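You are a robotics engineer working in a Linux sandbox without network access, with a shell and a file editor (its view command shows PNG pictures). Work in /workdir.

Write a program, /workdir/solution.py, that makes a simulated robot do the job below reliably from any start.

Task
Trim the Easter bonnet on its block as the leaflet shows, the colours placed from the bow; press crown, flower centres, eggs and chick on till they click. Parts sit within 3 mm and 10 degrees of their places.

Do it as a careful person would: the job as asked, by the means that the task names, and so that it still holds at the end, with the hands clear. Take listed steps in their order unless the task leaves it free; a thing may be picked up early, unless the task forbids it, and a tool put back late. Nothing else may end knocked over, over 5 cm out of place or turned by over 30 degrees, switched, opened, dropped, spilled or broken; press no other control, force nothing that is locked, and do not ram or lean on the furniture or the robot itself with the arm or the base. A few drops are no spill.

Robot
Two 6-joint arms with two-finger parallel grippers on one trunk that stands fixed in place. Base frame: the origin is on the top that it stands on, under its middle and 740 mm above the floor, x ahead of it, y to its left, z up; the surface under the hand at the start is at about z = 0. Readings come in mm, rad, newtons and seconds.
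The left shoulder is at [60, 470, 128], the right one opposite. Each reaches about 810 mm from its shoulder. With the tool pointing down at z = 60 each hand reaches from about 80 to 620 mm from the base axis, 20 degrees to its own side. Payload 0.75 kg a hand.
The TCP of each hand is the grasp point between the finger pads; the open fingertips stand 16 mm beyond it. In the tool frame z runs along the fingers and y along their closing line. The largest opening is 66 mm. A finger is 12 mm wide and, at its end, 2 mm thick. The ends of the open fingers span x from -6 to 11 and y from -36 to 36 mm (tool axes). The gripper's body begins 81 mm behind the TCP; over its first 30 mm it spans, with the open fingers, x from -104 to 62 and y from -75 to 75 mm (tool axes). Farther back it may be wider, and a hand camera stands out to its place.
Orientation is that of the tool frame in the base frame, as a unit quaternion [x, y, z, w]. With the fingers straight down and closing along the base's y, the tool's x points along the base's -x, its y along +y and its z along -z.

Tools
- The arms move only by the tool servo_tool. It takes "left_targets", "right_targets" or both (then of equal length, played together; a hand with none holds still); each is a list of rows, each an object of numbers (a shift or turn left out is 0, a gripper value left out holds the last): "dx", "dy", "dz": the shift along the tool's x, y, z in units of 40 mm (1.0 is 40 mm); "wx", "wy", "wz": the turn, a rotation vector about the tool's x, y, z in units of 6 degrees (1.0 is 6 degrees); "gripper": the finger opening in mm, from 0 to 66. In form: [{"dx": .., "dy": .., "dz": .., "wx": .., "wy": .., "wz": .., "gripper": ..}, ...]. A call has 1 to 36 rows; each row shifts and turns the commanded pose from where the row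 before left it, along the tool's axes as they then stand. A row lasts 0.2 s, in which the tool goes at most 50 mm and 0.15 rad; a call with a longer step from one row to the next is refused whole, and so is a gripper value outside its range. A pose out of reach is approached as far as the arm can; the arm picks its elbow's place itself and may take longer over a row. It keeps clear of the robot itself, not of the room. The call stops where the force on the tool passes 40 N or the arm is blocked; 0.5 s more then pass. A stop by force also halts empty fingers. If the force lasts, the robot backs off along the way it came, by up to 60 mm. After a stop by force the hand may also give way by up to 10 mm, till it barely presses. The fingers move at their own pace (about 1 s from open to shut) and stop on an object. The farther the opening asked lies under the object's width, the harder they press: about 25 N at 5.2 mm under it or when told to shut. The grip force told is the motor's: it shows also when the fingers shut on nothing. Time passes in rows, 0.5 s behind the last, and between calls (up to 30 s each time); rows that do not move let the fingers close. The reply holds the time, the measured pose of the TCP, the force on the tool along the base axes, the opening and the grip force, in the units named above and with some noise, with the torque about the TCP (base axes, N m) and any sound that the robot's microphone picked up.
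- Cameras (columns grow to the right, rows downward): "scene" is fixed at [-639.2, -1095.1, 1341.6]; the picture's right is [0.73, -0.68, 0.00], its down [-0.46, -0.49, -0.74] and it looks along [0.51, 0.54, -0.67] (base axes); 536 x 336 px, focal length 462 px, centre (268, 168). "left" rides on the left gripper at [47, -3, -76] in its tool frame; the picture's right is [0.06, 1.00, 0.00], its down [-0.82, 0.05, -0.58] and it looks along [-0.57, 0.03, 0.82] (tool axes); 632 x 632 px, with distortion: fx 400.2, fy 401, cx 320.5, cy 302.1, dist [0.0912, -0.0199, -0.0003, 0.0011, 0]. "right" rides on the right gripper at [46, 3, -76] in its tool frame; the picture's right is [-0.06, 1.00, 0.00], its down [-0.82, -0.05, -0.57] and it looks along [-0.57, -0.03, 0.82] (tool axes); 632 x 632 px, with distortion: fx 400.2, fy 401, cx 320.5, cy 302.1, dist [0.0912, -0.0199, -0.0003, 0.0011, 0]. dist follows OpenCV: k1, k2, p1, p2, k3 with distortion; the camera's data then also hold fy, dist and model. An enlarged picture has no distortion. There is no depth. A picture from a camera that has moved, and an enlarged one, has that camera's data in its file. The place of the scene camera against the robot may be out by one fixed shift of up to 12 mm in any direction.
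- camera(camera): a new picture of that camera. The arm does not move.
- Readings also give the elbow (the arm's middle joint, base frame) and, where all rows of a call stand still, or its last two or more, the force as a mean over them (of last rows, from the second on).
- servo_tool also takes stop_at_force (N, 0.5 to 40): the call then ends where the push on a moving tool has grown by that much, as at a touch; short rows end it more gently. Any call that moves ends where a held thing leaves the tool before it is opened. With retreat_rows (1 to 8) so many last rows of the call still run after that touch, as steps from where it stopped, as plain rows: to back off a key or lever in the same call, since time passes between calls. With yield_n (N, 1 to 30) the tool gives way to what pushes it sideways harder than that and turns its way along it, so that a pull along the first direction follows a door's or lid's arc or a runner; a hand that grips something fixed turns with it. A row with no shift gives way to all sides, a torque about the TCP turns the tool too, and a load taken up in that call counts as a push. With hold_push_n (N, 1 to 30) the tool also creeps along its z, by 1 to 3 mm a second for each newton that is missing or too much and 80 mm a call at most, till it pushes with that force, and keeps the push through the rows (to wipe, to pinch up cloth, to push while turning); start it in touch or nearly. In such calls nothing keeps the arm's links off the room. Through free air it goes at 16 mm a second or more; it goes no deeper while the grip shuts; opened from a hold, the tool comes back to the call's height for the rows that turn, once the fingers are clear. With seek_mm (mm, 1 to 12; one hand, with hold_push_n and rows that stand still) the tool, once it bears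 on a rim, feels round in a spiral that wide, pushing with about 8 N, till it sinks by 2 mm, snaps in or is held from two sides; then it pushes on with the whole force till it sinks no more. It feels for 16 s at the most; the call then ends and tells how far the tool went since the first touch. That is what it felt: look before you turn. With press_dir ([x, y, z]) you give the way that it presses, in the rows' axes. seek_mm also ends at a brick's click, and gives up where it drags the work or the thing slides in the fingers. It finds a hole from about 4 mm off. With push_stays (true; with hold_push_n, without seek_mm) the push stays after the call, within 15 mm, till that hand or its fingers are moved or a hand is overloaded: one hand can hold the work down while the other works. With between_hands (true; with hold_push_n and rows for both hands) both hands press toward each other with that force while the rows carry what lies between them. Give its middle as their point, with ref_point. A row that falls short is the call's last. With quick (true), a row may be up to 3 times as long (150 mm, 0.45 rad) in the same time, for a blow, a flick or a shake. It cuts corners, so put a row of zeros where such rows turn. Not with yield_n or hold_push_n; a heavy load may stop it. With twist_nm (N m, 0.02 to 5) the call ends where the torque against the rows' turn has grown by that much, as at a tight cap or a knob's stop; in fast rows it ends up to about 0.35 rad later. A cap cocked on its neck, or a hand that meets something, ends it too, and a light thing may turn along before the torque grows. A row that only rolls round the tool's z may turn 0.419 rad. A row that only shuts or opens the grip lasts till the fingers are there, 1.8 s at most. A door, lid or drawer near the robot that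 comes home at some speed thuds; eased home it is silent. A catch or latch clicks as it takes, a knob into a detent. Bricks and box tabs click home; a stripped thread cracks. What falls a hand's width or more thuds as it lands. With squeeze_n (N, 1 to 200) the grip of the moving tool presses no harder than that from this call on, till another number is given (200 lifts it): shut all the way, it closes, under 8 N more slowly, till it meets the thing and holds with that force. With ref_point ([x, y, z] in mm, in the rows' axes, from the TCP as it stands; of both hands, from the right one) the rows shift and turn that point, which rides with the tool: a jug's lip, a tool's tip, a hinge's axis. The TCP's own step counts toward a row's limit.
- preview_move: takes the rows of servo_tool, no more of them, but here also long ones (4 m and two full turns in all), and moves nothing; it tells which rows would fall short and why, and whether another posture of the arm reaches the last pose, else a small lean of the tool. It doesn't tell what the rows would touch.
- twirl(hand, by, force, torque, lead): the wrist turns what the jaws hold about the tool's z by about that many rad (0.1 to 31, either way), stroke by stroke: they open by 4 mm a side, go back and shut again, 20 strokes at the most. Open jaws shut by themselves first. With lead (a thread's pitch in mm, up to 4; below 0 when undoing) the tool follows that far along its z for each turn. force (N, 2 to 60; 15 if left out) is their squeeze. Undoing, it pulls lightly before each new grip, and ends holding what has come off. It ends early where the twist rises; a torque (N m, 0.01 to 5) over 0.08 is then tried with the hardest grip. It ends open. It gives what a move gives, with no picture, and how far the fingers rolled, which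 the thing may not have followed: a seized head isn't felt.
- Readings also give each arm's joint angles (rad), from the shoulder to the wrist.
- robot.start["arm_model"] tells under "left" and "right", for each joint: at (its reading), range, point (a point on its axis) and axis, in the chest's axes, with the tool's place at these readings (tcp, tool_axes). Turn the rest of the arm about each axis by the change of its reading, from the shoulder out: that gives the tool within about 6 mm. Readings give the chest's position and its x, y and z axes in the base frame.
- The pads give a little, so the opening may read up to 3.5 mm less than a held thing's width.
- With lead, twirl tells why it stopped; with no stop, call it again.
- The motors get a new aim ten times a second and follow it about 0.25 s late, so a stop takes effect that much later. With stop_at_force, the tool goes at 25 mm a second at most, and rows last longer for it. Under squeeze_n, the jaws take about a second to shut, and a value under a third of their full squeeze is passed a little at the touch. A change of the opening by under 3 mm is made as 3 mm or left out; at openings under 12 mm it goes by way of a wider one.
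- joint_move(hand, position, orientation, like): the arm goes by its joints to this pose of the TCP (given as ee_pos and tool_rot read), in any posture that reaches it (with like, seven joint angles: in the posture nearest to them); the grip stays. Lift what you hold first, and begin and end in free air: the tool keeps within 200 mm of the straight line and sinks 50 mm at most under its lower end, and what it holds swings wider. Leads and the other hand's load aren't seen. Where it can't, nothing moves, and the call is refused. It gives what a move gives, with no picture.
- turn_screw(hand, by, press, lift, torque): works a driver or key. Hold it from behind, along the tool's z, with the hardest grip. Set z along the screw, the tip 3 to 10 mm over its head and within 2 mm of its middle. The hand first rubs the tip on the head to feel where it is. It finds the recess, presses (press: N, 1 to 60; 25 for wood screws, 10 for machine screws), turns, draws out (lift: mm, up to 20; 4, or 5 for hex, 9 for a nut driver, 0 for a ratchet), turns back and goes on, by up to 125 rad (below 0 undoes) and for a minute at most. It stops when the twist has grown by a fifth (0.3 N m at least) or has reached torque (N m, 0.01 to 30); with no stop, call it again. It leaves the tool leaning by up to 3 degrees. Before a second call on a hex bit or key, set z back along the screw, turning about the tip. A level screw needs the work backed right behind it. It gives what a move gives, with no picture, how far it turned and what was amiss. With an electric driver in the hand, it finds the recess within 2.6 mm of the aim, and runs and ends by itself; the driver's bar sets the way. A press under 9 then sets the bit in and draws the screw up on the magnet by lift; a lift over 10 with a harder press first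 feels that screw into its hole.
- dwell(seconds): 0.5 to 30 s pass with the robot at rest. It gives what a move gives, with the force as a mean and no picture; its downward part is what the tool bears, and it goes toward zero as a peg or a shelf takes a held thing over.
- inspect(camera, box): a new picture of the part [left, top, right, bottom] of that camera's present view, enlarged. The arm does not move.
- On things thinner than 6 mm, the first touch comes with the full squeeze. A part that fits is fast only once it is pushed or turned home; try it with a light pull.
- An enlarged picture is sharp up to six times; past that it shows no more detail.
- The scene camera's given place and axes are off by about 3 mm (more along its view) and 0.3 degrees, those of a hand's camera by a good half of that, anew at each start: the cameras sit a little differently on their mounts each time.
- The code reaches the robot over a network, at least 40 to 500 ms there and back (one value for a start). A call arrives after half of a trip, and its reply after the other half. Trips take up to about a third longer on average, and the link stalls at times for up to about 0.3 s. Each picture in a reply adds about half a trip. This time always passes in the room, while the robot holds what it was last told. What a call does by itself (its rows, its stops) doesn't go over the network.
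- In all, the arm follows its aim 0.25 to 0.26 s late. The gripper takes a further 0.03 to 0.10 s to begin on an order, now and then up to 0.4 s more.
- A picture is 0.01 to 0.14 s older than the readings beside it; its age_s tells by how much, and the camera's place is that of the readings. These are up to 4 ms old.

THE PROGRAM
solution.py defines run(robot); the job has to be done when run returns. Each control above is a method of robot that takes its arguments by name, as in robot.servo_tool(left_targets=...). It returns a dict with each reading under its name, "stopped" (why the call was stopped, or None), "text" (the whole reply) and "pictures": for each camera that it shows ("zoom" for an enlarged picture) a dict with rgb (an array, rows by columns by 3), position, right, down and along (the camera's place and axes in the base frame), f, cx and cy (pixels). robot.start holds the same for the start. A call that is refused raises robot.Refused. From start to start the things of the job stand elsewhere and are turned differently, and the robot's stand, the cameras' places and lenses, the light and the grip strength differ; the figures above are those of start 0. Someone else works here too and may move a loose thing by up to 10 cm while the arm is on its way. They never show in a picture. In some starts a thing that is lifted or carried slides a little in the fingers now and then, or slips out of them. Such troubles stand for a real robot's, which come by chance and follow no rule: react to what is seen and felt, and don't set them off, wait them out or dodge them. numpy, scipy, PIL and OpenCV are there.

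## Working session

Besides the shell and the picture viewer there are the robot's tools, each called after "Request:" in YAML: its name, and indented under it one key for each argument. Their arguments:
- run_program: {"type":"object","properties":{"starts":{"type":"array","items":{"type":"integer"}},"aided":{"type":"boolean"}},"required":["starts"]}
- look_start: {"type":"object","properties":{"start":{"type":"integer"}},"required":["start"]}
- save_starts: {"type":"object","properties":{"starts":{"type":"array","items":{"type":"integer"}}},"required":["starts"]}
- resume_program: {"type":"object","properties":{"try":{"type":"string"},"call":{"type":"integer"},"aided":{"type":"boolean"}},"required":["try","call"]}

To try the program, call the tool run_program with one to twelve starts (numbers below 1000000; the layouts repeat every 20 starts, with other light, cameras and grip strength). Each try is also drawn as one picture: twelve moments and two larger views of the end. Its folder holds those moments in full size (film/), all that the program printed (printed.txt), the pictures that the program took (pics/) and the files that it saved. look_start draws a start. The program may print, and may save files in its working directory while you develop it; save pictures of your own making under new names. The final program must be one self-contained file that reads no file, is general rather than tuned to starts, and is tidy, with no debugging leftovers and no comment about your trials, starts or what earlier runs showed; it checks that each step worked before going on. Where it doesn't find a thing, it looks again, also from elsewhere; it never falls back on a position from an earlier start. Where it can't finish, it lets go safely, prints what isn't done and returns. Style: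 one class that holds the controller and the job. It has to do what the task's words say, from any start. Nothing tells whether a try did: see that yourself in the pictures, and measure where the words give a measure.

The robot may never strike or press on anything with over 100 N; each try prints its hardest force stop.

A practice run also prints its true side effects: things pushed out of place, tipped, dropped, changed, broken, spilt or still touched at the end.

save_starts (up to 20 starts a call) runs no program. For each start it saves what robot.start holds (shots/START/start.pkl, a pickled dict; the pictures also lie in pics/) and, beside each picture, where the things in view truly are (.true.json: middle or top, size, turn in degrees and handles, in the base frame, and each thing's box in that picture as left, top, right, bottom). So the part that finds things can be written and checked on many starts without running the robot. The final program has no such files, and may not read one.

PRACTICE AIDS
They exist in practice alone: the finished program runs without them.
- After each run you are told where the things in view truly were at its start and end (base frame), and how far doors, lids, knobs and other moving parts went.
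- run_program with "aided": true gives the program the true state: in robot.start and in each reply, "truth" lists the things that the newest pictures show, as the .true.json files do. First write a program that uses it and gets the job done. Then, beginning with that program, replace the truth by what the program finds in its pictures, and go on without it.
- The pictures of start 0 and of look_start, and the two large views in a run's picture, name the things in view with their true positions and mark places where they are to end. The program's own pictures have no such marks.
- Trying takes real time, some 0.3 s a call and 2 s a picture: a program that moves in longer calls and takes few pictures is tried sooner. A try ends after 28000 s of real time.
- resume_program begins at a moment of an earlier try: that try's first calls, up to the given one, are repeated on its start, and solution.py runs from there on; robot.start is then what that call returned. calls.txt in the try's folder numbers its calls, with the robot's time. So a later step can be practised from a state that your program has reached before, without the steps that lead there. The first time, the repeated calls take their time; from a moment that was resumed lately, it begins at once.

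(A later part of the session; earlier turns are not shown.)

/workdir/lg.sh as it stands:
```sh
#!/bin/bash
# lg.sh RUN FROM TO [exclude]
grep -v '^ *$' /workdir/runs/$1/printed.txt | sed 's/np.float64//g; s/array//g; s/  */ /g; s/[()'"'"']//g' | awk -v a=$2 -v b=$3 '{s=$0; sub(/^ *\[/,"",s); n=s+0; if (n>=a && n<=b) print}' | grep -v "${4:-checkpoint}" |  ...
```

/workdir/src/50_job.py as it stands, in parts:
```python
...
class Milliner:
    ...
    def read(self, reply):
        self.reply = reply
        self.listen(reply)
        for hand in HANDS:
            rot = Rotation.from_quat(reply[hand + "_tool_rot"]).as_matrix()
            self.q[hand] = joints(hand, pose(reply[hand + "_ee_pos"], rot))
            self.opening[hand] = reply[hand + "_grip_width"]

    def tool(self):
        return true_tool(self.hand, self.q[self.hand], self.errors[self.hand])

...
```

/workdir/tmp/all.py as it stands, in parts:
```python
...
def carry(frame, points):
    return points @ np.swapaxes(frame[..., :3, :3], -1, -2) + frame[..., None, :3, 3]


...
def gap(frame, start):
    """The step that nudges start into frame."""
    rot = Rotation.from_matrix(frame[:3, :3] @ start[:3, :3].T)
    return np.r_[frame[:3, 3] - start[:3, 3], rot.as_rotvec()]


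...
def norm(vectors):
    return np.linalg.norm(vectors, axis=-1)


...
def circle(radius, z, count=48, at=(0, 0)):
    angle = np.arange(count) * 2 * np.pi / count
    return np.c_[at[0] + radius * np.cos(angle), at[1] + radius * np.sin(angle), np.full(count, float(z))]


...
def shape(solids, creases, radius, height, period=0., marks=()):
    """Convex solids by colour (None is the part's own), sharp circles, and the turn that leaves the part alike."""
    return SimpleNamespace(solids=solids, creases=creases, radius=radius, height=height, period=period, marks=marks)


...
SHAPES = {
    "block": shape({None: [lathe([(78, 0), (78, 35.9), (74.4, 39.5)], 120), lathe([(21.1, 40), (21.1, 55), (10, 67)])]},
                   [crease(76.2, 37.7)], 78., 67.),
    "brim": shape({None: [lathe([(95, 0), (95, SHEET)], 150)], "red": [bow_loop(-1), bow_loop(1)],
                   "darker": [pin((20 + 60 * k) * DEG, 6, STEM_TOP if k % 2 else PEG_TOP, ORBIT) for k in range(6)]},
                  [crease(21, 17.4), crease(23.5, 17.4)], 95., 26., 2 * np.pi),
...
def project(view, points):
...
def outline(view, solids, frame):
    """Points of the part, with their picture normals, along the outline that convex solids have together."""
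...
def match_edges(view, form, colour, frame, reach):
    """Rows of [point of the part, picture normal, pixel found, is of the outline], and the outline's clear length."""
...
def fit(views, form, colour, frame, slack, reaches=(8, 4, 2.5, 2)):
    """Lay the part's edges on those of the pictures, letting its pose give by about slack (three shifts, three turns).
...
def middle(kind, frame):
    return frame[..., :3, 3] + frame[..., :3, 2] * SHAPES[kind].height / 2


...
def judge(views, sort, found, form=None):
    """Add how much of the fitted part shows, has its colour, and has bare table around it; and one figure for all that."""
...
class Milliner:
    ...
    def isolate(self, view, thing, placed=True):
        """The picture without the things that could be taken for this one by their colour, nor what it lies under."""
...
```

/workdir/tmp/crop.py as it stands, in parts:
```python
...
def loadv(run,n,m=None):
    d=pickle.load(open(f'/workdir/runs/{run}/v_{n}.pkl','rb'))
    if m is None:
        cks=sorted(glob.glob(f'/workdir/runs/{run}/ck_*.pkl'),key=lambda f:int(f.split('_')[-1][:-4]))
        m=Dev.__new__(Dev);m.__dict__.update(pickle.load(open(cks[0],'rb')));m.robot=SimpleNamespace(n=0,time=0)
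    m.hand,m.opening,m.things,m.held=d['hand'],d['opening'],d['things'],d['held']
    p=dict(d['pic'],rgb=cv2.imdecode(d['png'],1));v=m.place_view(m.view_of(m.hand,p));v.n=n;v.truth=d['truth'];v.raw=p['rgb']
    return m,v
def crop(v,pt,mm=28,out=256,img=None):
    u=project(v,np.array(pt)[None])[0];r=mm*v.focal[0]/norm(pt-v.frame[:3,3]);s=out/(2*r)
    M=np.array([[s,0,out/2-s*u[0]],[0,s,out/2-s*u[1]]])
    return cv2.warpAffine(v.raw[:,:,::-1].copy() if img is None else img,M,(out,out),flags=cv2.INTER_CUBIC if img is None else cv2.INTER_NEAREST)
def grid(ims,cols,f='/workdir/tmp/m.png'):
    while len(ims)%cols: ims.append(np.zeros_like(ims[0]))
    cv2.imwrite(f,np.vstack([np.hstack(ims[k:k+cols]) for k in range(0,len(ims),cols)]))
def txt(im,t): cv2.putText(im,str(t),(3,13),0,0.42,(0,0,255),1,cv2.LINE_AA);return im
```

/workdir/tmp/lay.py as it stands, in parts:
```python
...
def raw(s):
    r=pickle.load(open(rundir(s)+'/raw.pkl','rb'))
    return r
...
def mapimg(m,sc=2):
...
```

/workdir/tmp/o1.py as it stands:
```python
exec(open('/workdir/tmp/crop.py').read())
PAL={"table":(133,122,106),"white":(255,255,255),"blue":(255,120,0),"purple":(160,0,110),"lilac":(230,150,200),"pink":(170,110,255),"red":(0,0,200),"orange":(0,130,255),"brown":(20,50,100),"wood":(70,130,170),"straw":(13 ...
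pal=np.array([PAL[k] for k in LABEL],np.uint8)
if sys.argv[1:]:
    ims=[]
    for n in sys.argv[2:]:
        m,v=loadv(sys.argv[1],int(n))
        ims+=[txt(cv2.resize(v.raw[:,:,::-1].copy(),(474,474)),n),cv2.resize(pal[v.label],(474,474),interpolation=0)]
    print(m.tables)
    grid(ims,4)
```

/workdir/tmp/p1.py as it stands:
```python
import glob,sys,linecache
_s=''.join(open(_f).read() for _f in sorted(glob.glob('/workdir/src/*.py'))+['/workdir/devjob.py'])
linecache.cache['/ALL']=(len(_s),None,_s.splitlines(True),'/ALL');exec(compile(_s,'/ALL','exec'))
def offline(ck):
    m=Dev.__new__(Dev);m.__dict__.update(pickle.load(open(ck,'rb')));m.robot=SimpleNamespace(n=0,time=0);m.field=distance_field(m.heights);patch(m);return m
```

```bash
cd /workdir; ls runs/065_start1 | grep -v '^[dv]_\|^ck_'; for s in 0 1 4 6 7 8 10 11 12 13 15 19; do f=runs/065_start$s/printed.txt; echo $s JAM $(grep -ac JAMMED $f) DRIFT $(grep -ac DRIFT $f) LOW $(grep -ac 'TOO LOW' $f) notdown $(grep -ac 'not down' $f) nudge $(grep -ac '] nudge' $f) sweep $(grep -ac '] sweep' $f) noclick $(grep -ac 'no click' $f) pop $(grep -ac 'pop' $f) gripped $(grep -ac '] gripped' $f) entered $(grep -ac '] entered' $f); done; W=210 ./lg.sh 065_start4 770 920 'route\|THING\|settled\|hold\|bonnet\|in_place\|checkp' | head -70
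```

```text
calls.txt
film
film.png
pics
printed.txt
solution.py
0 JAM 0 DRIFT 0 LOW 0 notdown 0 nudge 1 sweep 2 noclick 0 pop 0 gripped 56 entered 21
1 JAM 0 DRIFT 1 LOW 0 notdown 2 nudge 19 sweep 3 noclick 0 pop 0 gripped 36 entered 27
4 JAM 0 DRIFT 0 LOW 2 notdown 4 nudge 21 sweep 0 noclick 0 pop 0 gripped 20 entered 16
6 JAM 0 DRIFT 0 LOW 0 notdown 1 nudge 0 sweep 0 noclick 0 pop 0 gripped 29 entered 22
7 JAM 0 DRIFT 0 LOW 1 notdown 0 nudge 0 sweep 1 noclick 0 pop 0 gripped 34 entered 23
8 JAM 0 DRIFT 0 LOW 1 notdown 1 nudge 0 sweep 1 noclick 0 pop 0 gripped 34 entered 24
10 JAM 0 DRIFT 0 LOW 0 notdown 1 nudge 0 sweep 2 noclick 0 pop 0 gripped 38 entered 23
11 JAM 0 DRIFT 0 LOW 0 notdown 0 nudge 0 sweep 0 noclick 1 pop 0 gripped 34 entered 21
12 JAM 0 DRIFT 0 LOW 0 notdown 2 nudge 0 sweep 1 noclick 0 pop 0 gripped 39 entered 22
13 JAM 0 DRIFT 0 LOW 0 notdown 0 nudge 0 sweep 1 noclick 0 pop 0 gripped 35 entered 22
15 JAM 0 DRIFT 3 LOW 2 notdown 10 nudge 4 sweep 1 noclick 0 pop 0 gripped 36 entered 24
19 JAM 0 DRIFT 1 LOW 0 notdown 0 nudge 0 sweep 0 noclick 2 pop 0 gripped 33 entered 24
[770 1720s r] gripped centre -0.5 14.7 33.1 [-0.24 0.4 -0.89]
[772 1723s r] plan [ inf 11.38]
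[778 1747s r] put -0.62 [ 1.19 -1.7 -0.61 0.76 -0.64 0.36]
[781 1752s r] plan [ inf inf inf 60.72 35.28]
[781 1752s r] move centre, gold, 200 centre, gold 2.62 left True 0.0 0.15 [156.04 -1.79 12. ] 0.0
[785 1773s l] refit centre 0.93 0.94 [-0.36 -0.01 -0.94 0.41 -0.31 0.25] 0.98 1
[790 1782s l] refit centre 0.9 0.95 [ 0.29 -0.25 -0.37 -0.02 -0.23 -0.26] 0.99 1
[793 1787s l] TOO LOW -3.49
[797 1791s l] refit centre 0.91 0.96 [-0.16 -0.22 0.08 0.01 0.09 -0.13] 0.99 1
[798 1793s l] gripped centre 1.25 14.7 32.6 [-0.39 2.72 0.4 ]
[805 1806s l] below small, white 1.0
[814 1821s l] entered [ 0.55 -1.19 1.3 -0.79 -0.85 -0.39] [2.3, -2.7, 2.5]
[816 1823s l] lowered 0.65 [-0.06 -0.36 0.65 -1.14 -1.13 -0.39] [3.2, -4.0, 10.0]
[818 1826s l] press [-0.02 -0.11 -0.19] [1.9, -2.9, 12.0]
[819 1827s l] press [ 0.08 -0.31 -0.19] [-1.0, 1.9, 14.5]
 [820] TEXT [heard: snap] [heard]
[820 1828s l] press [-0.13 -0.32 -1.29] [-1.1, 0.4, 16.0]
[825 1837s l] DONE centre, gold, 200
[832 1864s r] inspect centre, gold 0.96 0.98 0.93 [525.44 -97.18 7.28] 87 -0.68
[832 1864s r] plan [ inf inf inf 48.8 33.74]
[832 1864s r] move centre, gold, 320 centre, gold 33.74 right False 12.27 86.0 [525.44 -97.18 7.28] 87.42
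[834 1871s r] refit centre 0.76 0.99 [-0.14 -0.08 0.08 -0.14 0. -0.45] 0.99 87
[841 1886s r] refit centre 0.37 0.99 [ 0.38 -0.48 0.23 0.44 0.06 -1.44] 0.98 88
[847 1907s r] inspect centre, gold 0.92 0.98 0.9 [525.46 -97.19 7.39] 87 -0.57
[847 1907s r] plan [ inf inf inf 49.75 33.71]
[847 1907s r] move centre, gold, 320 centre, gold 33.71 right False 12.28 86.0 [525.46 -97.19 7.39] 87.37
[850 1921s r] refit centre 0.19 0.97 [ 0.28 -1.31 0.39 0.01 -0.01 -0.33] 0.99 87
[856 1938s r] inspect centre, gold 0.8 0.99 0.78 [525.59 -96.96 6.83] 87 -1.11
[856 1938s r] plan [ inf inf inf 50.06 39.83]
[856 1938s r] move centre, gold, 320 centre, gold 39.83 right False 12.36 86.0 [525.59 -96.96 6.83] 87.0
[858 1946s r] refit centre 0.4 0.98 [ 0.6 -0.75 0.05 0.36 0.03 -1.68] 0.99 87
[863 1955s r] refit centre 0.28 0.98 [-0.29 -0.76 -0. 0.18 0.03 -0.43] 0.9 88
[866 1960s r] not down 4.08
[873 1984s r] inspect centre, gold 0.9 0.98 0.88 [525.59 -96.84 6.75] 88 -1.23
[873 1984s r] plan [ inf inf inf 49.99 39.47]
[873 1984s r] move centre, gold, 320 centre, gold 39.47 right False 12.16 86.0 [525.59 -96.84 6.75] 88.03
[876 2003s r] refit centre 0.26 0.97 [-0.82 -2.23 0.1 0.13 0.01 0.43] 0.99 88
[882 2015s r] refit centre 0.27 0.97 [ 0.16 0.01 0. 0.07 0. -0.63] 0.93 88
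[886 2021s r] not down 5.29
[892 2038s r] inspect centre, gold 0.79 0.99 0.78 [525.35 -97.08 7.36] 86 -0.61
[892 2038s r] plan [ inf inf inf 51.79 42.82]
[892 2038s r] move centre, gold, 320 centre, gold 42.82 right False 46.12 86.0 [525.35 -97.08 7.36] 86.23
[892 2038s r] nudge 42.47 [525.35 -97.08 7.36] right [ 0. 37. 0.] 25.0
[908 2087s r] inspect centre, gold 0.82 0.96 0.79 [519.72 -62.75 6.69] 93 -1.62
[908 2087s r] plan [ inf inf 58.01 inf 55.79]
[908 2087s r] move centre, gold, 320 centre, gold 55.79 left False 41.0 86.0 [519.72 -62.75 6.69] 92.86
[908 2087s r] nudge inf [519.72 -62.75 6.69] left [37. 0. 0.] 0.0
[908 2087s r] MISHAP the gold centre cant be reached None [507.13 -88.24 66.23] @ plan_nudge:1769 < nudge:1809 < fetch:1990 < advance:2023 < attempt:2052
[909 2094s r] plan [ inf inf 58.01 inf 55.79]
[909 2094s r] move centre, gold, 320 centre, gold 55.79 left False 41.0 86.0 [519.72 -62.75 6.69] 92.86
[909 2094s r] nudge inf [519.72 -62.75 6.69] left [37. 0. 0.] 0.0
[909 2094s r] MISHAP the gold centre cant be reached None [507.26 -87.78 96.13] @ plan_nudge:1769 < nudge:1809 < fetch:1990 < advance:2023 < attempt:2052
[910 2100s r] plan [ inf inf 58.01 inf 55.79]
[910 2100s r] move centre, gold, 320 centre, gold 55.79 left False 41.0 86.0 [519.72 -62.75 6.69] 92.86
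[910 2100s r] nudge inf [519.72 -62.75 6.69] left [37. 0. 0.] 0.0
[910 2100s r] MISHAP the gold centre cant be reached None [507.37 -87.29 124.83] @ plan_nudge:1769 < nudge:1809 < fetch:1990 < advance:2023 < attempt:2052
[911 2108s r] plan [ inf inf 58.01 inf 55.79]
[911 2108s r] move centre, gold, 320 centre, gold 55.79 left False 41.0 86.0 [519.72 -62.75 6.69] 92.86
[911 2108s r] nudge inf [519.72 -62.75 6.69] left [37. 0. 0.] 0.0
[911 2108s r] MISHAP the gold centre cant be reached None [507.58 -86.57 154.12] @ plan_nudge:1769 < nudge:1809 < fetch:1990 < advance:2023 < attempt:2052
[912 2116s r] plan [ inf inf 58.01 inf 55.79]
[912 2116s r] move centre, gold, 320 centre, gold 55.79 left False 41.0 86.0 [519.72 -62.75 6.69] 92.86
[912 2116s r] nudge inf [519.72 -62.75 6.69] left [37. 0. 0.] 0.0
[912 2116s r] MISHAP the gold centre cant be reached None [508.48 -85.67 183.51] @ plan_nudge:1769 < nudge:1809 < fetch:1990 < advance:2023 < attempt:2052
[913 2121s r] plan [ inf inf 58.01 inf 55.79]
[913 2121s r] move centre, gold, 320 centre, gold 55.79 left False 41.0 86.0 [519.72 -62.75 6.69] 92.86
[913 2121s r] nudge inf [519.72 -62.75 6.69] left [37. 0. 0.] 0.0
[913 2121s r] MISHAP the gold centre cant be reached None [509.3 -85.31 210.8 ] @ plan_nudge:1769 < nudge:1809 < fetch:1990 < advance:2023 < attempt:2052
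[913 2121s r] plan [ inf inf 58.01 inf 55.79]
[913 2121s r] move centre, gold, 320 centre, gold 55.79 left False 41.0 86.0 [519.72 -62.75 6.69] 92.86
```

```bash
cd /workdir; cat > tmp/q1.py <<'E'
exec(open('/workdir/tmp/crop.py').read())
run=sys.argv[1];ims=[]
for n in sys.argv[2:]:
    im=cv2.imread(f'/workdir/runs/{run}/d_{n}.jpg')
    if im is None: im=loadv(run,int(n))[1].raw[:,:,::-1].copy()
    ims.append(txt(cv2.resize(im,(474,474),interpolation=cv2.INTER_AREA),n))
grid(ims,4 if len(ims)>6 else 3 if len(ims)>4 else len(ims))
E
ls runs/065_start4/d_8[2-9]* runs/065_start4/d_9* | sed 's/.*d_//; s/.jpg//' | tr '\n' ' '; python tmp/q1.py 065_start4 832 834 841 850 863 882 892 908; cp tmp/m.png tmp/m2.png; python - <<'E'
__name__='x';exec(open('/workdir/tmp/lay.py').read())
m=offline('/workdir/runs/065_start4/ck_825.pkl');a=mapimg(m,4)[100:560,700:1700];b=cv2.imread('/workdir/tmp/m2.png');a=np.pad(a,((0,0),(0,b.shape[1]-a.shape[1]),(0,0)));cv2.imwrite('/workdir/tmp/m.png',np.vstack([b,a]))
E
```

```text
829 832 834 841 844 847 850 853 856 858 86 863 870 873 876 882 889 892 90 905 908 915 95 
```

View /workdir/tmp/m.png

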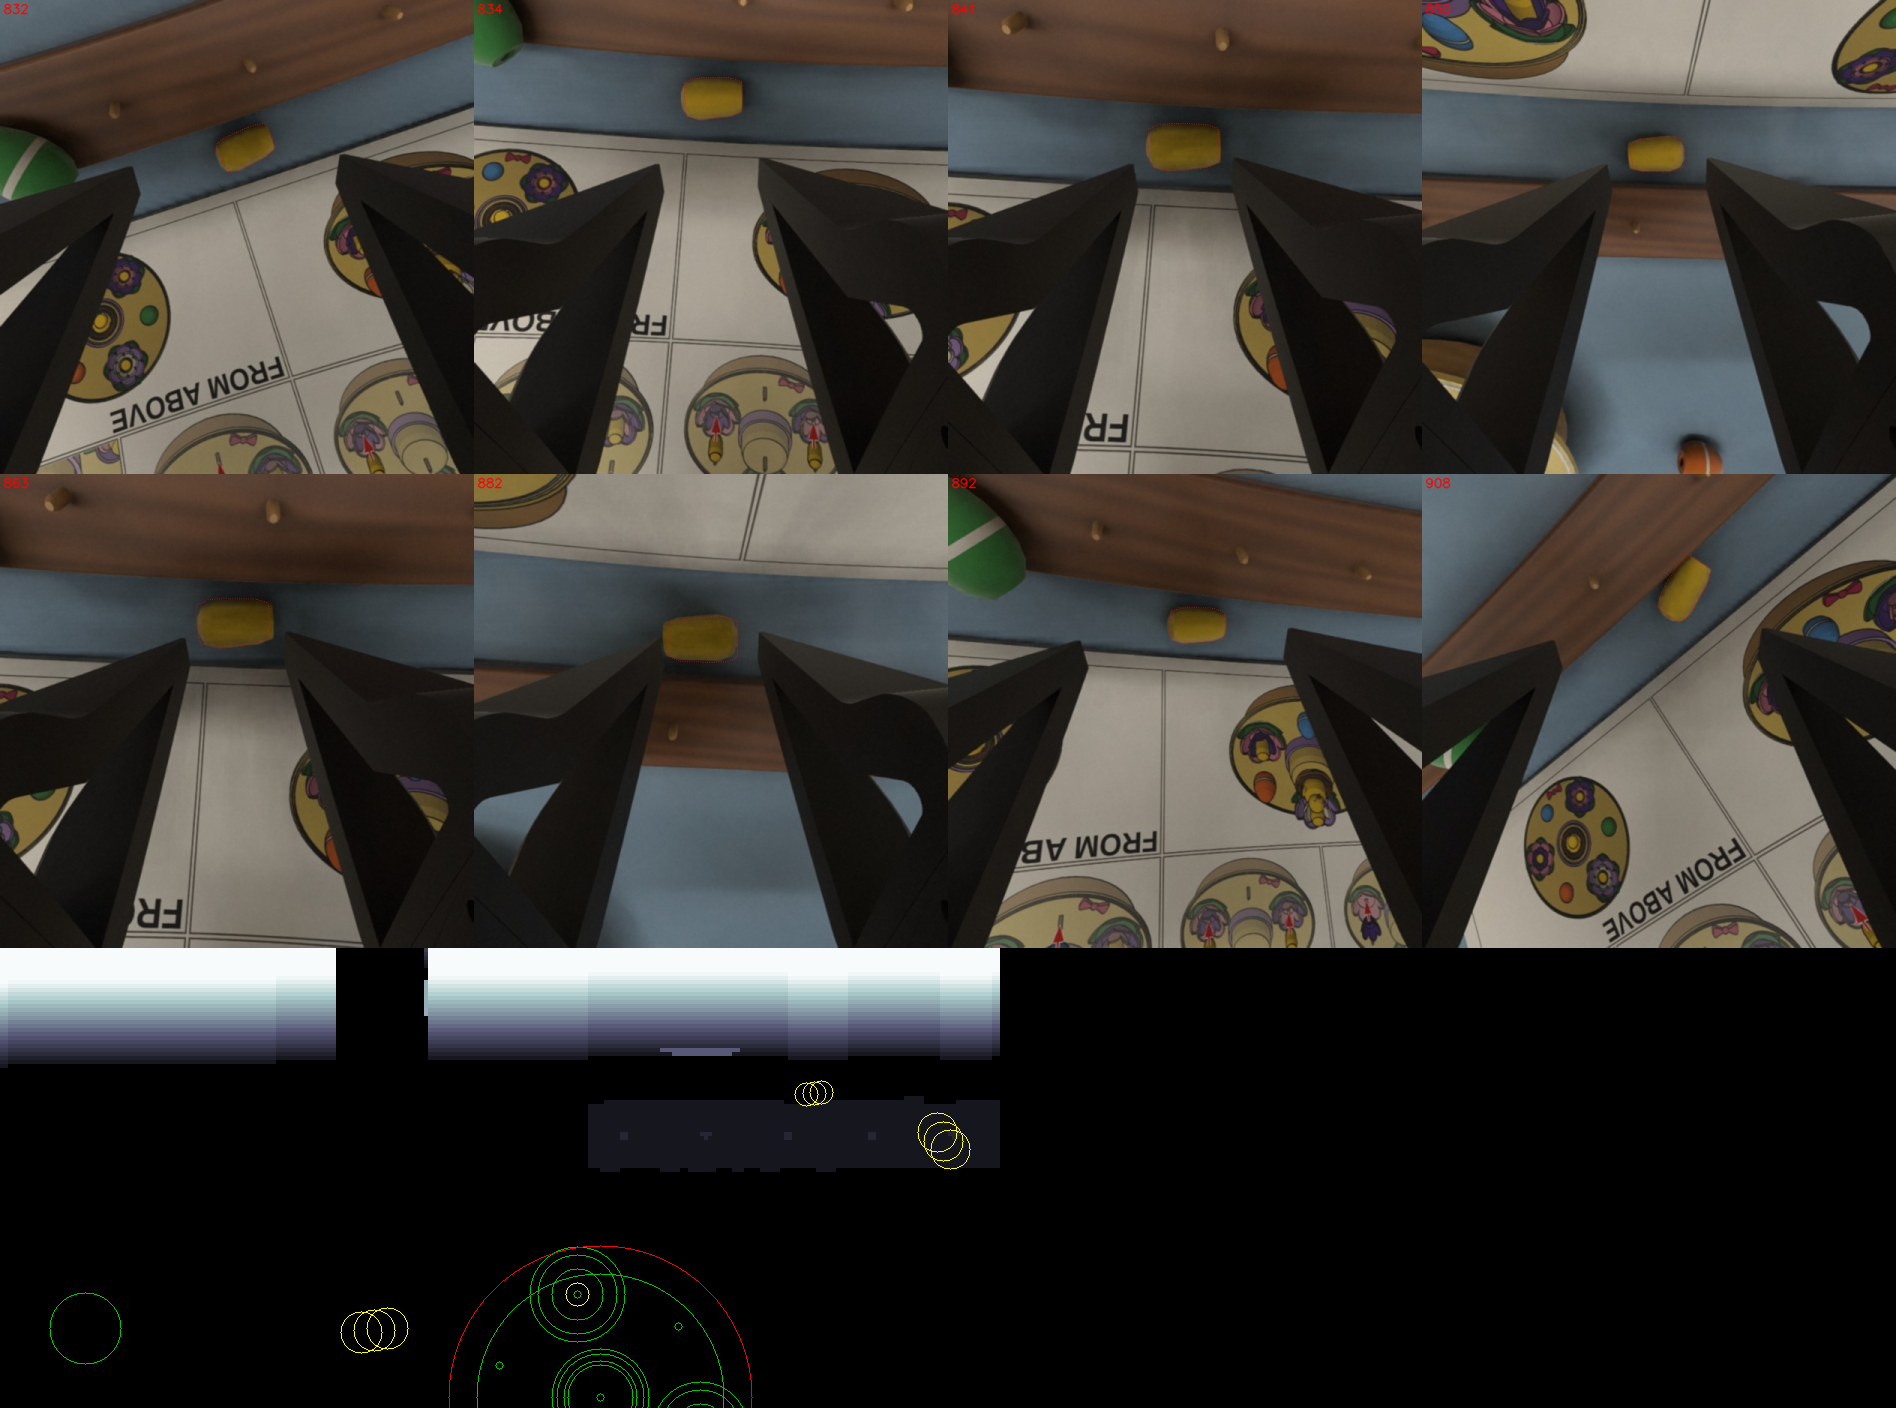

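```bash
cd /workdir; cat > tmp/q2.py <<'E'
import sys;A=sys.argv[1:];sys.argv=sys.argv[:1]
exec(open('/workdir/tmp/o1.py').read())
run,kind,colour=A[:3];ims=[]
for n in A[3:]:
    m,v=loadv(run,int(n));th=min((t for t in m.things if t.sort==(kind,colour) and not t.step),key=lambda t:norm(t.frame[:3,3]-v.tool[:3,3]))
    form=SHAPES[kind];w=m.isolate(v,th);c=middle(kind,th.frame)
    f=judge([w],th.sort,fit([w],form,colour,th.frame,[4,4,1.2,.02,.02,.05],(12,6,4,2.5,2)))
    g=judge([w],th.sort,fit([w],form,colour,th.frame,[4,4,10,.2,.2,.05],(12,6,4,2.5,2)))
    rows,clear=match_edges(w,form,colour,f.frame,2);print(n,round(f.share,2),round(f.filled,2),len(rows),clear,'free',round(g.share,2),(gap(g.frame,f.frame)*[1,1,1,57,57,57]).round(1))
    im=np.uint8(np.clip(v.raw[:,:,::-1]*1.8,0,255));S=2*max(form.radius,form.height/2)
    a=crop(v,c,S,380,im);u0=project(v,c[None])[0];s=380/(2*S*v.focal[0]/norm(c-v.frame[:3,3]))
    b=a.copy()
    for u in project(v,carry(f.frame,outline(v,form.solids[None],f.frame)[0])): cv2.circle(b,tuple(np.int32((u-u0)*s+190)),1,(0,0,255),-1)
    for u in rows[:,5:7]: cv2.circle(b,tuple(np.int32((u-u0)*s+190)),1,(0,255,0),-1)
    ims+=[txt(b,n),crop(v,c,S,380,pal[w.label])]
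grid(ims,4)
E
python tmp/q2.py 065_start4 centre gold 841 850 863 882
```

```text
841 0.37 0.99 23 48 free 0.44 [ 0.6 -0.5 -0.2  6.2 -3.   2.9]
850 0.19 0.97 16 33 free 0.44 [-0.3  0.2  0.9 16.   5.6 -0.6]
863 0.28 0.98 18 45 free 0.46 [0.  0.4 1.7 6.3 2.8 1.7]
882 0.25 0.97 19 60 free 0.39 [ 0.1  0.7  4.9 20.1  4.3  0.7]
```

View /workdir/tmp/m.png

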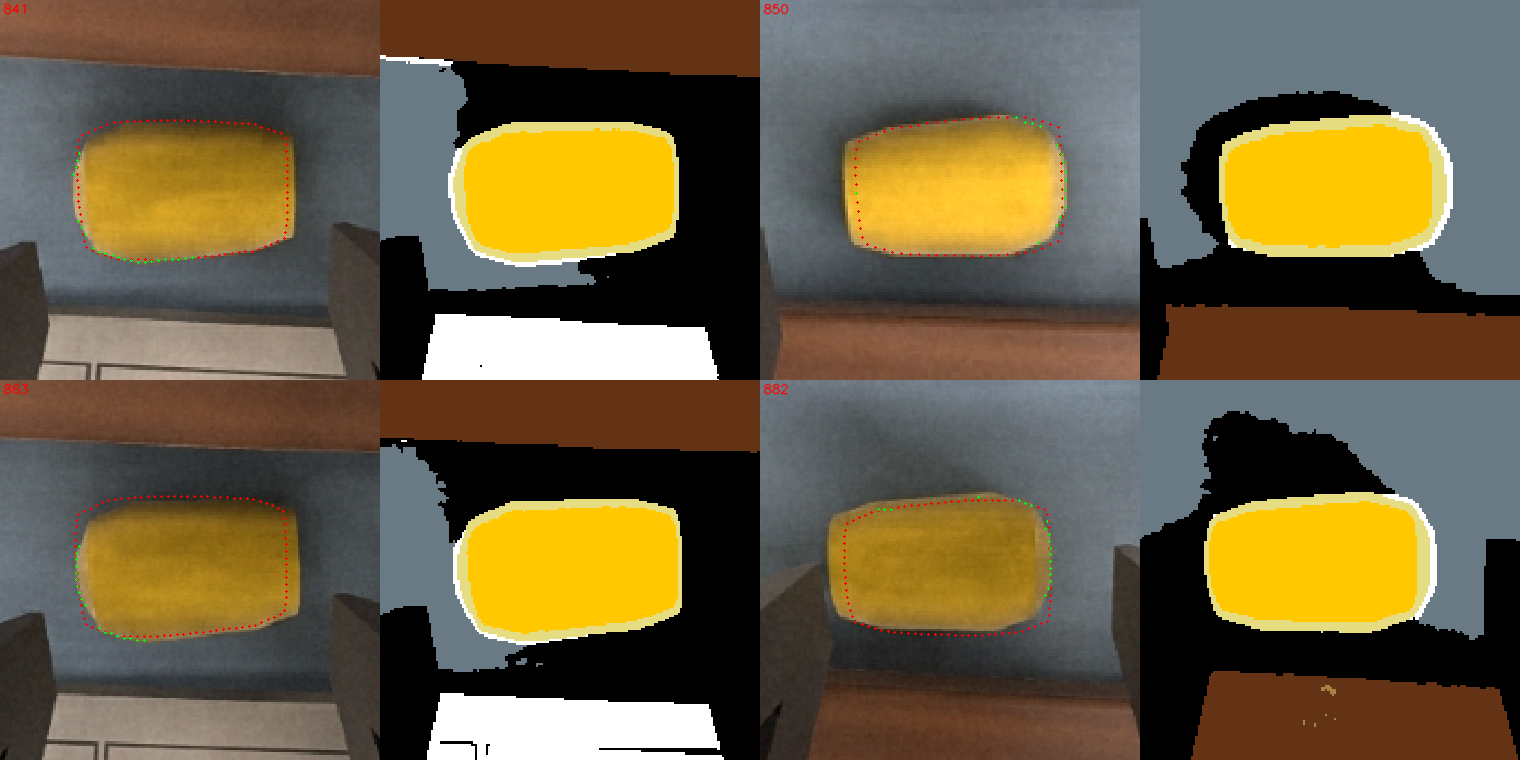

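```bash
cd /workdir; ls; wc -l src/*; cat src/30_vision.py
```

```text
__pycache__
dev.py
devjob.py
exp
lg.sh
mk.sh
mont.py
old
pics
rs.sh
runs
shots
solution.py
src
start0
tmp
   125 src/10_kin.py
   103 src/20_shapes.py
   260 src/30_vision.py
   343 src/35_detect.py
   143 src/40_space.py
    98 src/45_grips.py
   334 src/50_job.py
   243 src/55_look.py
   122 src/60_plan.py
   301 src/65_handle.py
  2072 total
# ---------------------------------------------------------------- pictures

TABLE_RGB = np.array([106., 122., 133.])
SHADES = 16     # steps to a grey level in a kept picture
# Stretches of log(red / green) and log(blue / green), counted from the table's, that each colour covers.
HUES = {"table": (-0.03, 0.02, 0.03, -0.03), "white": (0.14, -0.12, 0.2, -0.2), "blue": (-0.085, 0.09, -0.36, 0.23),
        "purple": (0.28, 0.36, 0.48, 0.72), "lilac": (0.25, 0.1, 0.36, 0.29), "pink": (0.42, 0., 0.68, 0.07),
        "red": (0.95, 0.15, 1.25, 0.35), "orange": (0.66, -0.58, 0.8, -0.92), "brown": (0.37, -0.24, 0.5, -0.42),
        "wood": (0.36, -0.42, 0.5, -0.62), "straw": (0.23, -0.43, 0.29, -0.7), "gold": (0.3, -0.92, 0.32, -1.3),
        "green": (-0.1, -0.34, -0.5, -0.59), "lime": (-0.28, -0.56, -0.47, -0.7)}
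LABEL = {name: k for k, name in enumerate([*HUES, "dark"])}
AKIN = {"green": ["lime"], "lime": ["green"], "wood": ["brown"], "brown": ["wood"]}
# What rims, stripes and shaded sides look like.
FRINGE = {"straw": ["white"], "gold": ["straw"], "wood": ["straw"], "orange": ["brown", "red", "white"], "blue": ["white"],
          "lime": ["white"], "lilac": ["pink"], "purple": ["lilac"]}


def hue_table(burnt):
    """The nearest colour for each hue; where the picture's red is burnt out, a pixel may be redder than it seems."""
    grid = np.stack(np.meshgrid(*[np.arange(-160, 160) / 100] * 2, indexing="ij"), -1)
    away = []
    for name, ends in HUES.items():
        start, span = np.array(ends[:2]), np.subtract(ends[2:], ends[:2])
        off = grid - start - np.clip((grid - start) @ span / (span @ span), 0, 1)[..., None] * span
        off[..., 0] /= np.where(burnt & (off[..., 0] < 0), 5, 1)
        away.append(norm(off) + (burnt and name in ("blue", "purple", "brown", "wood", "green", "lime")))
    return np.argmin(away, 0).astype(np.uint8)


HUE_TABLES = np.array([hue_table(False), hue_table(True)])


def table_colour(pictures):
    """The table's colour in one camera's pictures: the most common bluish tint between the picture's top and the fingers."""
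    pixels = np.vstack([cv2.blur(p["rgb"], (5, 5))[:200:4, ::4].reshape(-1, 3) for p in pictures]).astype(float)
    pixels = pixels[(pixels.mean(1) > 0.6 * np.median(pixels.mean(1))) & (pixels.max(1) < 248)]
    blue = np.log((pixels[:, 2] + 8) / (pixels[:, 0] + 8))
    return np.median(pixels[np.abs(blue - np.percentile(blue, 80)) < 0.08], 0)


def given_frame(picture):
    left, _, right = np.linalg.svd(np.array([picture["right"], picture["down"], picture["along"]], float).T)
    return pose(picture["position"], left @ right)


def make_view(picture, table):
    rgb = cv2.GaussianBlur(picture["rgb"].astype(np.float32), (0, 0), 0.7) * np.float32(TABLE_RGB / table)
    log = np.log(cv2.GaussianBlur(rgb, (0, 0), 0.7) + 8) - np.float32(np.log(TABLE_RGB + 8))
    red, blue = log[..., 0] - log[..., 1], log[..., 2] - log[..., 1]
    burnt = cv2.blur(picture["rgb"], (3, 3)) > 242
    label = HUE_TABLES[(burnt[..., 0].astype(int), *np.clip(np.array([red, blue]) * 100 + 160.5, 0, 319).astype(int))]
    label[(label <= LABEL["white"]) & (log.mean(2) < -0.8)] = LABEL["dark"]
    return SimpleNamespace(rgb=np.uint16(rgb * SHADES), label=label, glare=burnt.all(-1), frame=given_frame(picture),
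                           size=np.array(label.shape[::-1]), focal=np.array([picture["f"], picture.get("fy", picture["f"])]),
                           centre=np.array([picture["cx"], picture["cy"]]) - 0.5,
                           dist=np.array(picture.get("dist", np.zeros(5)), float))


def altered(view, **changes):
    return SimpleNamespace(**{**vars(view), "label": view.label.copy(), **changes})


def project(view, points):
    local = (points - view.frame[:3, 3]) @ view.frame[:3, :3]
    x, y = np.moveaxis(local[..., :2] / np.maximum(local[..., 2:], 1.), -1, 0)
    k1, k2, p1, p2 = view.dist[:4]
    r2 = np.minimum(x * x + y * y, 2.)
    gain = 1 + k1 * r2 + k2 * r2 * r2
    return np.stack([x * gain + 2 * p1 * x * y + p2 * (r2 + 2 * x * x),
                     y * gain + 2 * p2 * x * y + p1 * (r2 + 2 * y * y)], -1) * view.focal + view.centre


def at_height(view, pixel, z):
    """Where the ray through a pixel meets the level z; None if it doesn't."""
    matrix = np.array([[view.focal[0], 0, view.centre[0]], [0, view.focal[1], view.centre[1]], [0, 0, 1]])
    ray = view.frame[:3, :3] @ np.r_[cv2.undistortPoints(np.array([[pixel]], float), matrix, view.dist)[0, 0], 1]
    return view.frame[:3, 3] + ray * (z - view.frame[2, 3]) / ray[2] if ray[2] < -0.2 * norm(ray) else None


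def colours_at(view, pixels):
    """The picture's colours at these rows of pixels."""
    return cv2.remap(view.rgb, *np.moveaxis(np.float32(pixels), -1, 0), cv2.INTER_LINEAR, None, cv2.BORDER_REPLICATE) / SHADES


def labels_at(view, pixels):
    """Colour labels at the pixels; what lies off the picture counts as dark, like the fingers."""
    index = np.rint(pixels).astype(int)
    inside = ((index >= 0) & (index < view.size)).all(-1)
    index = np.where(inside[..., None], index, 0)
    return np.where(inside, view.label[index[..., 1], index[..., 0]], LABEL["dark"])


def is_colour(labels, colour, fringe=False):
    names = [colour, *AKIN.get(colour, []), *(FRINGE.get(colour, []) if fringe else [])]
    return np.isin(np.arange(len(LABEL)), [LABEL[name] for name in names])[labels]


def outline(view, solids, frame):
    """Points of the part, with their picture normals, along the outline that convex solids have together."""
    points, normals, pixels, polygons = [], [], [], []
    for solid in solids:
        flat = project(view, carry(frame, solid))
        hull = cv2.convexHull(flat.astype(np.float32), returnPoints=False)[:, 0]
        after = np.roll(hull, -1)
        side = flat[after] - flat[hull]
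        length = norm(side) + 1e-9
        inside = (np.abs(flat - view.size / 2) < view.size).all(1)
        ends = np.r_[0, np.cumsum(length * (inside[hull] & inside[after]) + 1e-9)]
        count = int(np.clip(ends[-1] / 3, 8, 240))
        walked = (np.arange(count) + 0.5) * ends[-1] / count
        k = np.searchsorted(ends, walked) - 1
        share = ((walked - ends[k]) / length[k])[:, None]
        points.append(solid[hull[k]] * (1 - share) + solid[after[k]] * share)
        pixels.append(flat[hull[k]] + side[k] * share)
        normals.append(side[k, ::-1] * [1, -1] / length[k, None])
        polygons.append(np.rint(np.clip(flat[hull], -4000, 4000) * 16).astype(np.int32))
    points, normals, pixels = np.vstack(points), np.vstack(normals), np.vstack(pixels)
    covered = np.zeros(view.label.shape, np.uint8)
    for polygon in polygons:
        cv2.fillConvexPoly(covered, polygon, 1, shift=4)
    beyond = np.clip(np.rint(pixels + 2 * normals), 0, view.size - 1).astype(int)
    free = covered[beyond[:, 1], beyond[:, 0]] == 0
    return points[free], normals[free]


def facing(view, ring, frame):
    points, faces = ring
    sight = carry(inv(frame), view.frame[None, :3, 3]) - points
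    return np.sum(sight * faces, 1) > 0.3 * norm(sight)


def find_edges(view, points, normals, reach, colour):
    """Look along each normal for an edge: one that leaves the colour (or a "darker" thing), else the sharpest.

    Returns the pixels found, where one was found, and where the picture was clear enough to tell."""
    start = project(view, points)
    step = max(0.5, reach / 12)
    offsets = np.arange(-np.ceil(reach / step) - 6, np.ceil(reach / step) + 7) * step
    line = start[:, None] + normals[:, None] * offsets[:, None]
    profile = colours_at(view, line)
    slope = norm(profile[:, 2:] - profile[:, :-2]) / (2 * step)
    before, peak, after = slope[:, 4:-6], slope[:, 5:-5], slope[:, 6:-4]
    score = np.minimum(peak, 12 + peak / 4) * ((peak >= before) & (peak > after) & (peak > 2.5))
    score = score / (1 + (offsets[6:-6] / reach) ** 2)
    labels = labels_at(view, line)
    dark = labels == LABEL["dark"]
    hidden = dark[:, 11:-1] & dark[:, 12:] | dark[:, :-12] & dark[:, 1:-11]
    hidden &= colour != "dark"
    if colour in ("dark", "darker"):
        score = score * ((profile[:, 7:-5] - profile[:, 5:-7]).sum(-1) > 0)
    elif colour:
        own = is_colour(labels, colour, True).astype(float)
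        inner = (own[:, :-12] + own[:, 2:-10] + own[:, 4:-8]) / 3
        outer = (own[:, 8:-4] + own[:, 10:-2] + own[:, 12:]) / 3
        score = score * np.minimum(1, 1.5 * inner) * (1 - 0.85 * outer)
    rows, best = np.arange(len(start)), score.argmax(1)
    before, peak, after = before[rows, best], peak[rows, best], after[rows, best]
    offset = offsets[6:-6][best] + step * np.clip((before - after) / np.minimum(2 * (before - 2 * peak + after), -1e-6), -1, 1)
    found = (score[rows, best] > 0.6) & ~hidden[rows, best]
    return start + normals * offset[:, None], found, found | ~hidden[:, hidden.shape[1] // 2]


def match_edges(view, form, colour, frame, reach):
    """Rows of [point of the part, picture normal, pixel found, is of the outline], and the outline's clear length."""
    rows, clear = [np.zeros((0, 8))], 0
    for tint, solids in form.solids.items():
        points, normals = outline(view, solids, frame)
        if len(points) and (tint is None or reach <= 8):
            pixels, found, seen = find_edges(view, carry(frame, points), normals, reach, tint or colour)
            rows.append(np.c_[points, normals, pixels, np.full(len(points), tint is None)][found])
            clear += seen.sum() * (tint is None)
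    scale = view.focal[0] / norm(frame[:3, 3] - view.frame[:3, 3])
    for ring in form.creases if reach <= 4 else ():
        flat = project(view, carry(frame, ring[0]))
        along = np.roll(flat, -1, 0) - np.roll(flat, 1, 0)
        keep = facing(view, ring, frame)
        keep &= np.arange(len(keep)) % max(1, int(5 / np.mean(norm(along)) + 0.5)) == 0
        if keep.any() and scale > 1.5:
            normals = along[keep, ::-1] * [1, -1] / (norm(along[keep])[:, None] + 1e-9)
            pixels, found, _ = find_edges(view, carry(frame, ring[0][keep]), normals, min(reach, 0.8 * scale), None)
            rows.append(np.c_[ring[0][keep], normals, pixels, np.zeros(keep.sum())][found])
    return np.vstack(rows), clear


def misfit(view, rows, frame):
    """How far the matched edges lie off the part's, and how that changes with a nudge of the part."""
    points = carry(frame, rows[:, :3])
    across = np.sum(project(view, points + np.vstack([np.zeros(3), np.eye(3) / 100])[:, None]) * rows[:, 3:5], -1)
    pull = (across[1:] - across[0]).T * 100
    return np.sum(rows[:, 5:7] * rows[:, 3:5], 1) - across[0], np.c_[pull, np.cross(points - frame[:3, 3], pull)]


def fit(views, form, colour, frame, slack, reaches=(8, 4, 2.5, 2)):
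    """Lay the part's edges on those of the pictures, letting its pose give by about slack (three shifts, three turns).

    Returns its pose, the information on that, the share of the clear outline that fits, and how many points do."""
    prior, firmness = frame, np.diag(1 / np.square(slack))
    for reach in reaches:
        matches = [match_edges(view, form, colour, frame, reach) for view in views]
        for width in (reach / 2, reach / 4, reach / 5):
            information, pull, good = np.zeros((6, 6)), firmness @ gap(prior, frame), 0
            for view, (rows, _) in zip(views, matches):
                error, slope = misfit(view, rows, frame)
                weight = min(1, 50 / (len(rows) + 1)) / (width ** 2 + error ** 2) * width ** 2 / (width ** 2 + error ** 2)
                information += slope.T @ (slope * weight[:, None])
                pull += slope.T @ (error * weight)
                good += np.sum((np.abs(error) < 1.) * rows[:, 7])
            frame = nudged(frame, np.linalg.solve(information + firmness, pull))
    return SimpleNamespace(frame=frame, information=information, points=good,
                           share=good / (sum(clear for _, clear in matches) + 3))


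def search(view, form, colour, stances, around):
    """Slide the part's silhouette over the picture, by up to around mm from each of these poses (all at one spot).

    Returns the best agreement (from -1 to 1) for each of them, and the pose that has it."""
    middle = carry(stances[0], np.array([[0, 0, form.height / 2]]))[0]
    sight = middle - view.frame[:3, 3]
    grain = max(form.radius, form.height / 2) / 20
    axes = np.linalg.qr(np.c_[sight, view.frame[:3, :2]])[0]
    axes = (axes * np.sign(axes[:, 0] @ sight))[:, [1, 2, 0]]
    half, margin = 30, int(around / grain) + 1
    lens = SimpleNamespace(frame=pose(view.frame[:3, 3], axes), focal=norm(sight) / grain, centre=half, dist=np.zeros(5))
    steps = np.arange(-half - margin, half + margin + 1) * grain
    labels = labels_at(view, project(view, middle + steps[:, None] * axes[:, 0] + steps[:, None, None] * axes[:, 1]))
    clear = np.float32(labels != LABEL["dark"])
    own = np.float32(is_colour(labels, colour))
    exact = np.float32(labels == LABEL[colour])
    scores, frames = [], []
    for stance in stances:
        body = np.zeros((2 * half + 1,) * 2, np.uint8)
        for solid in form.solids[None]:
            hull = cv2.convexHull(np.float32(project(lens, carry(stance, solid))))
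            cv2.fillConvexPoly(body, np.int32(hull * 16), 1, shift=4)
        body = cv2.erode(body, np.ones((2, 2)), anchor=(0, 0)) & cv2.erode(body, np.ones((2, 2)), anchor=(1, 1))
        rim = np.float32(cv2.dilate(body, np.ones((7, 7))) - body)
        body = np.float32(body)
        overlap = lambda image, mask: cv2.matchTemplate(image, mask / mask.sum(), cv2.TM_CCORR)
        score = overlap(own * 0.8 + exact * 0.2 + (1 - clear) * 0.55, body) - 0.5 * overlap(own + (1 - clear) * 0.3, rim)
        for ring in form.marks:
            mark = np.zeros_like(body)
            dots = np.rint(project(lens, carry(stance, ring[0][facing(view, ring, stance)]))).astype(int)
            mark[dots[:, 1], dots[:, 0]] = 1
            if len(dots):
                score += 0.3 * overlap(clear - own, mark)
        row, column = np.unravel_index(score.argmax(), score.shape)
        ray = sight + ((column - margin) * axes[:, 0] + (row - margin) * axes[:, 1]) * grain
        scores.append(score.max())
        frames.append(shifted(stance, ray * sight[2] / ray[2] - sight))
    return np.array(scores), np.array(frames)


def meeting(views, points):
    """Where the cameras' rays through their points (views by cases by 3) meet, and by how much they miss each other."""
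    rays = unit(points - np.array([view.frame[None, :3, 3] for view in views]))
    across = np.eye(3) * 1.003 - rays[..., None] * rays[..., None, :]
    place = np.linalg.solve(across.sum(0), (across @ points[..., None]).sum(0))
    return place[..., 0], norm((across @ (points[..., None] - place))[..., 0]).max(0)
```

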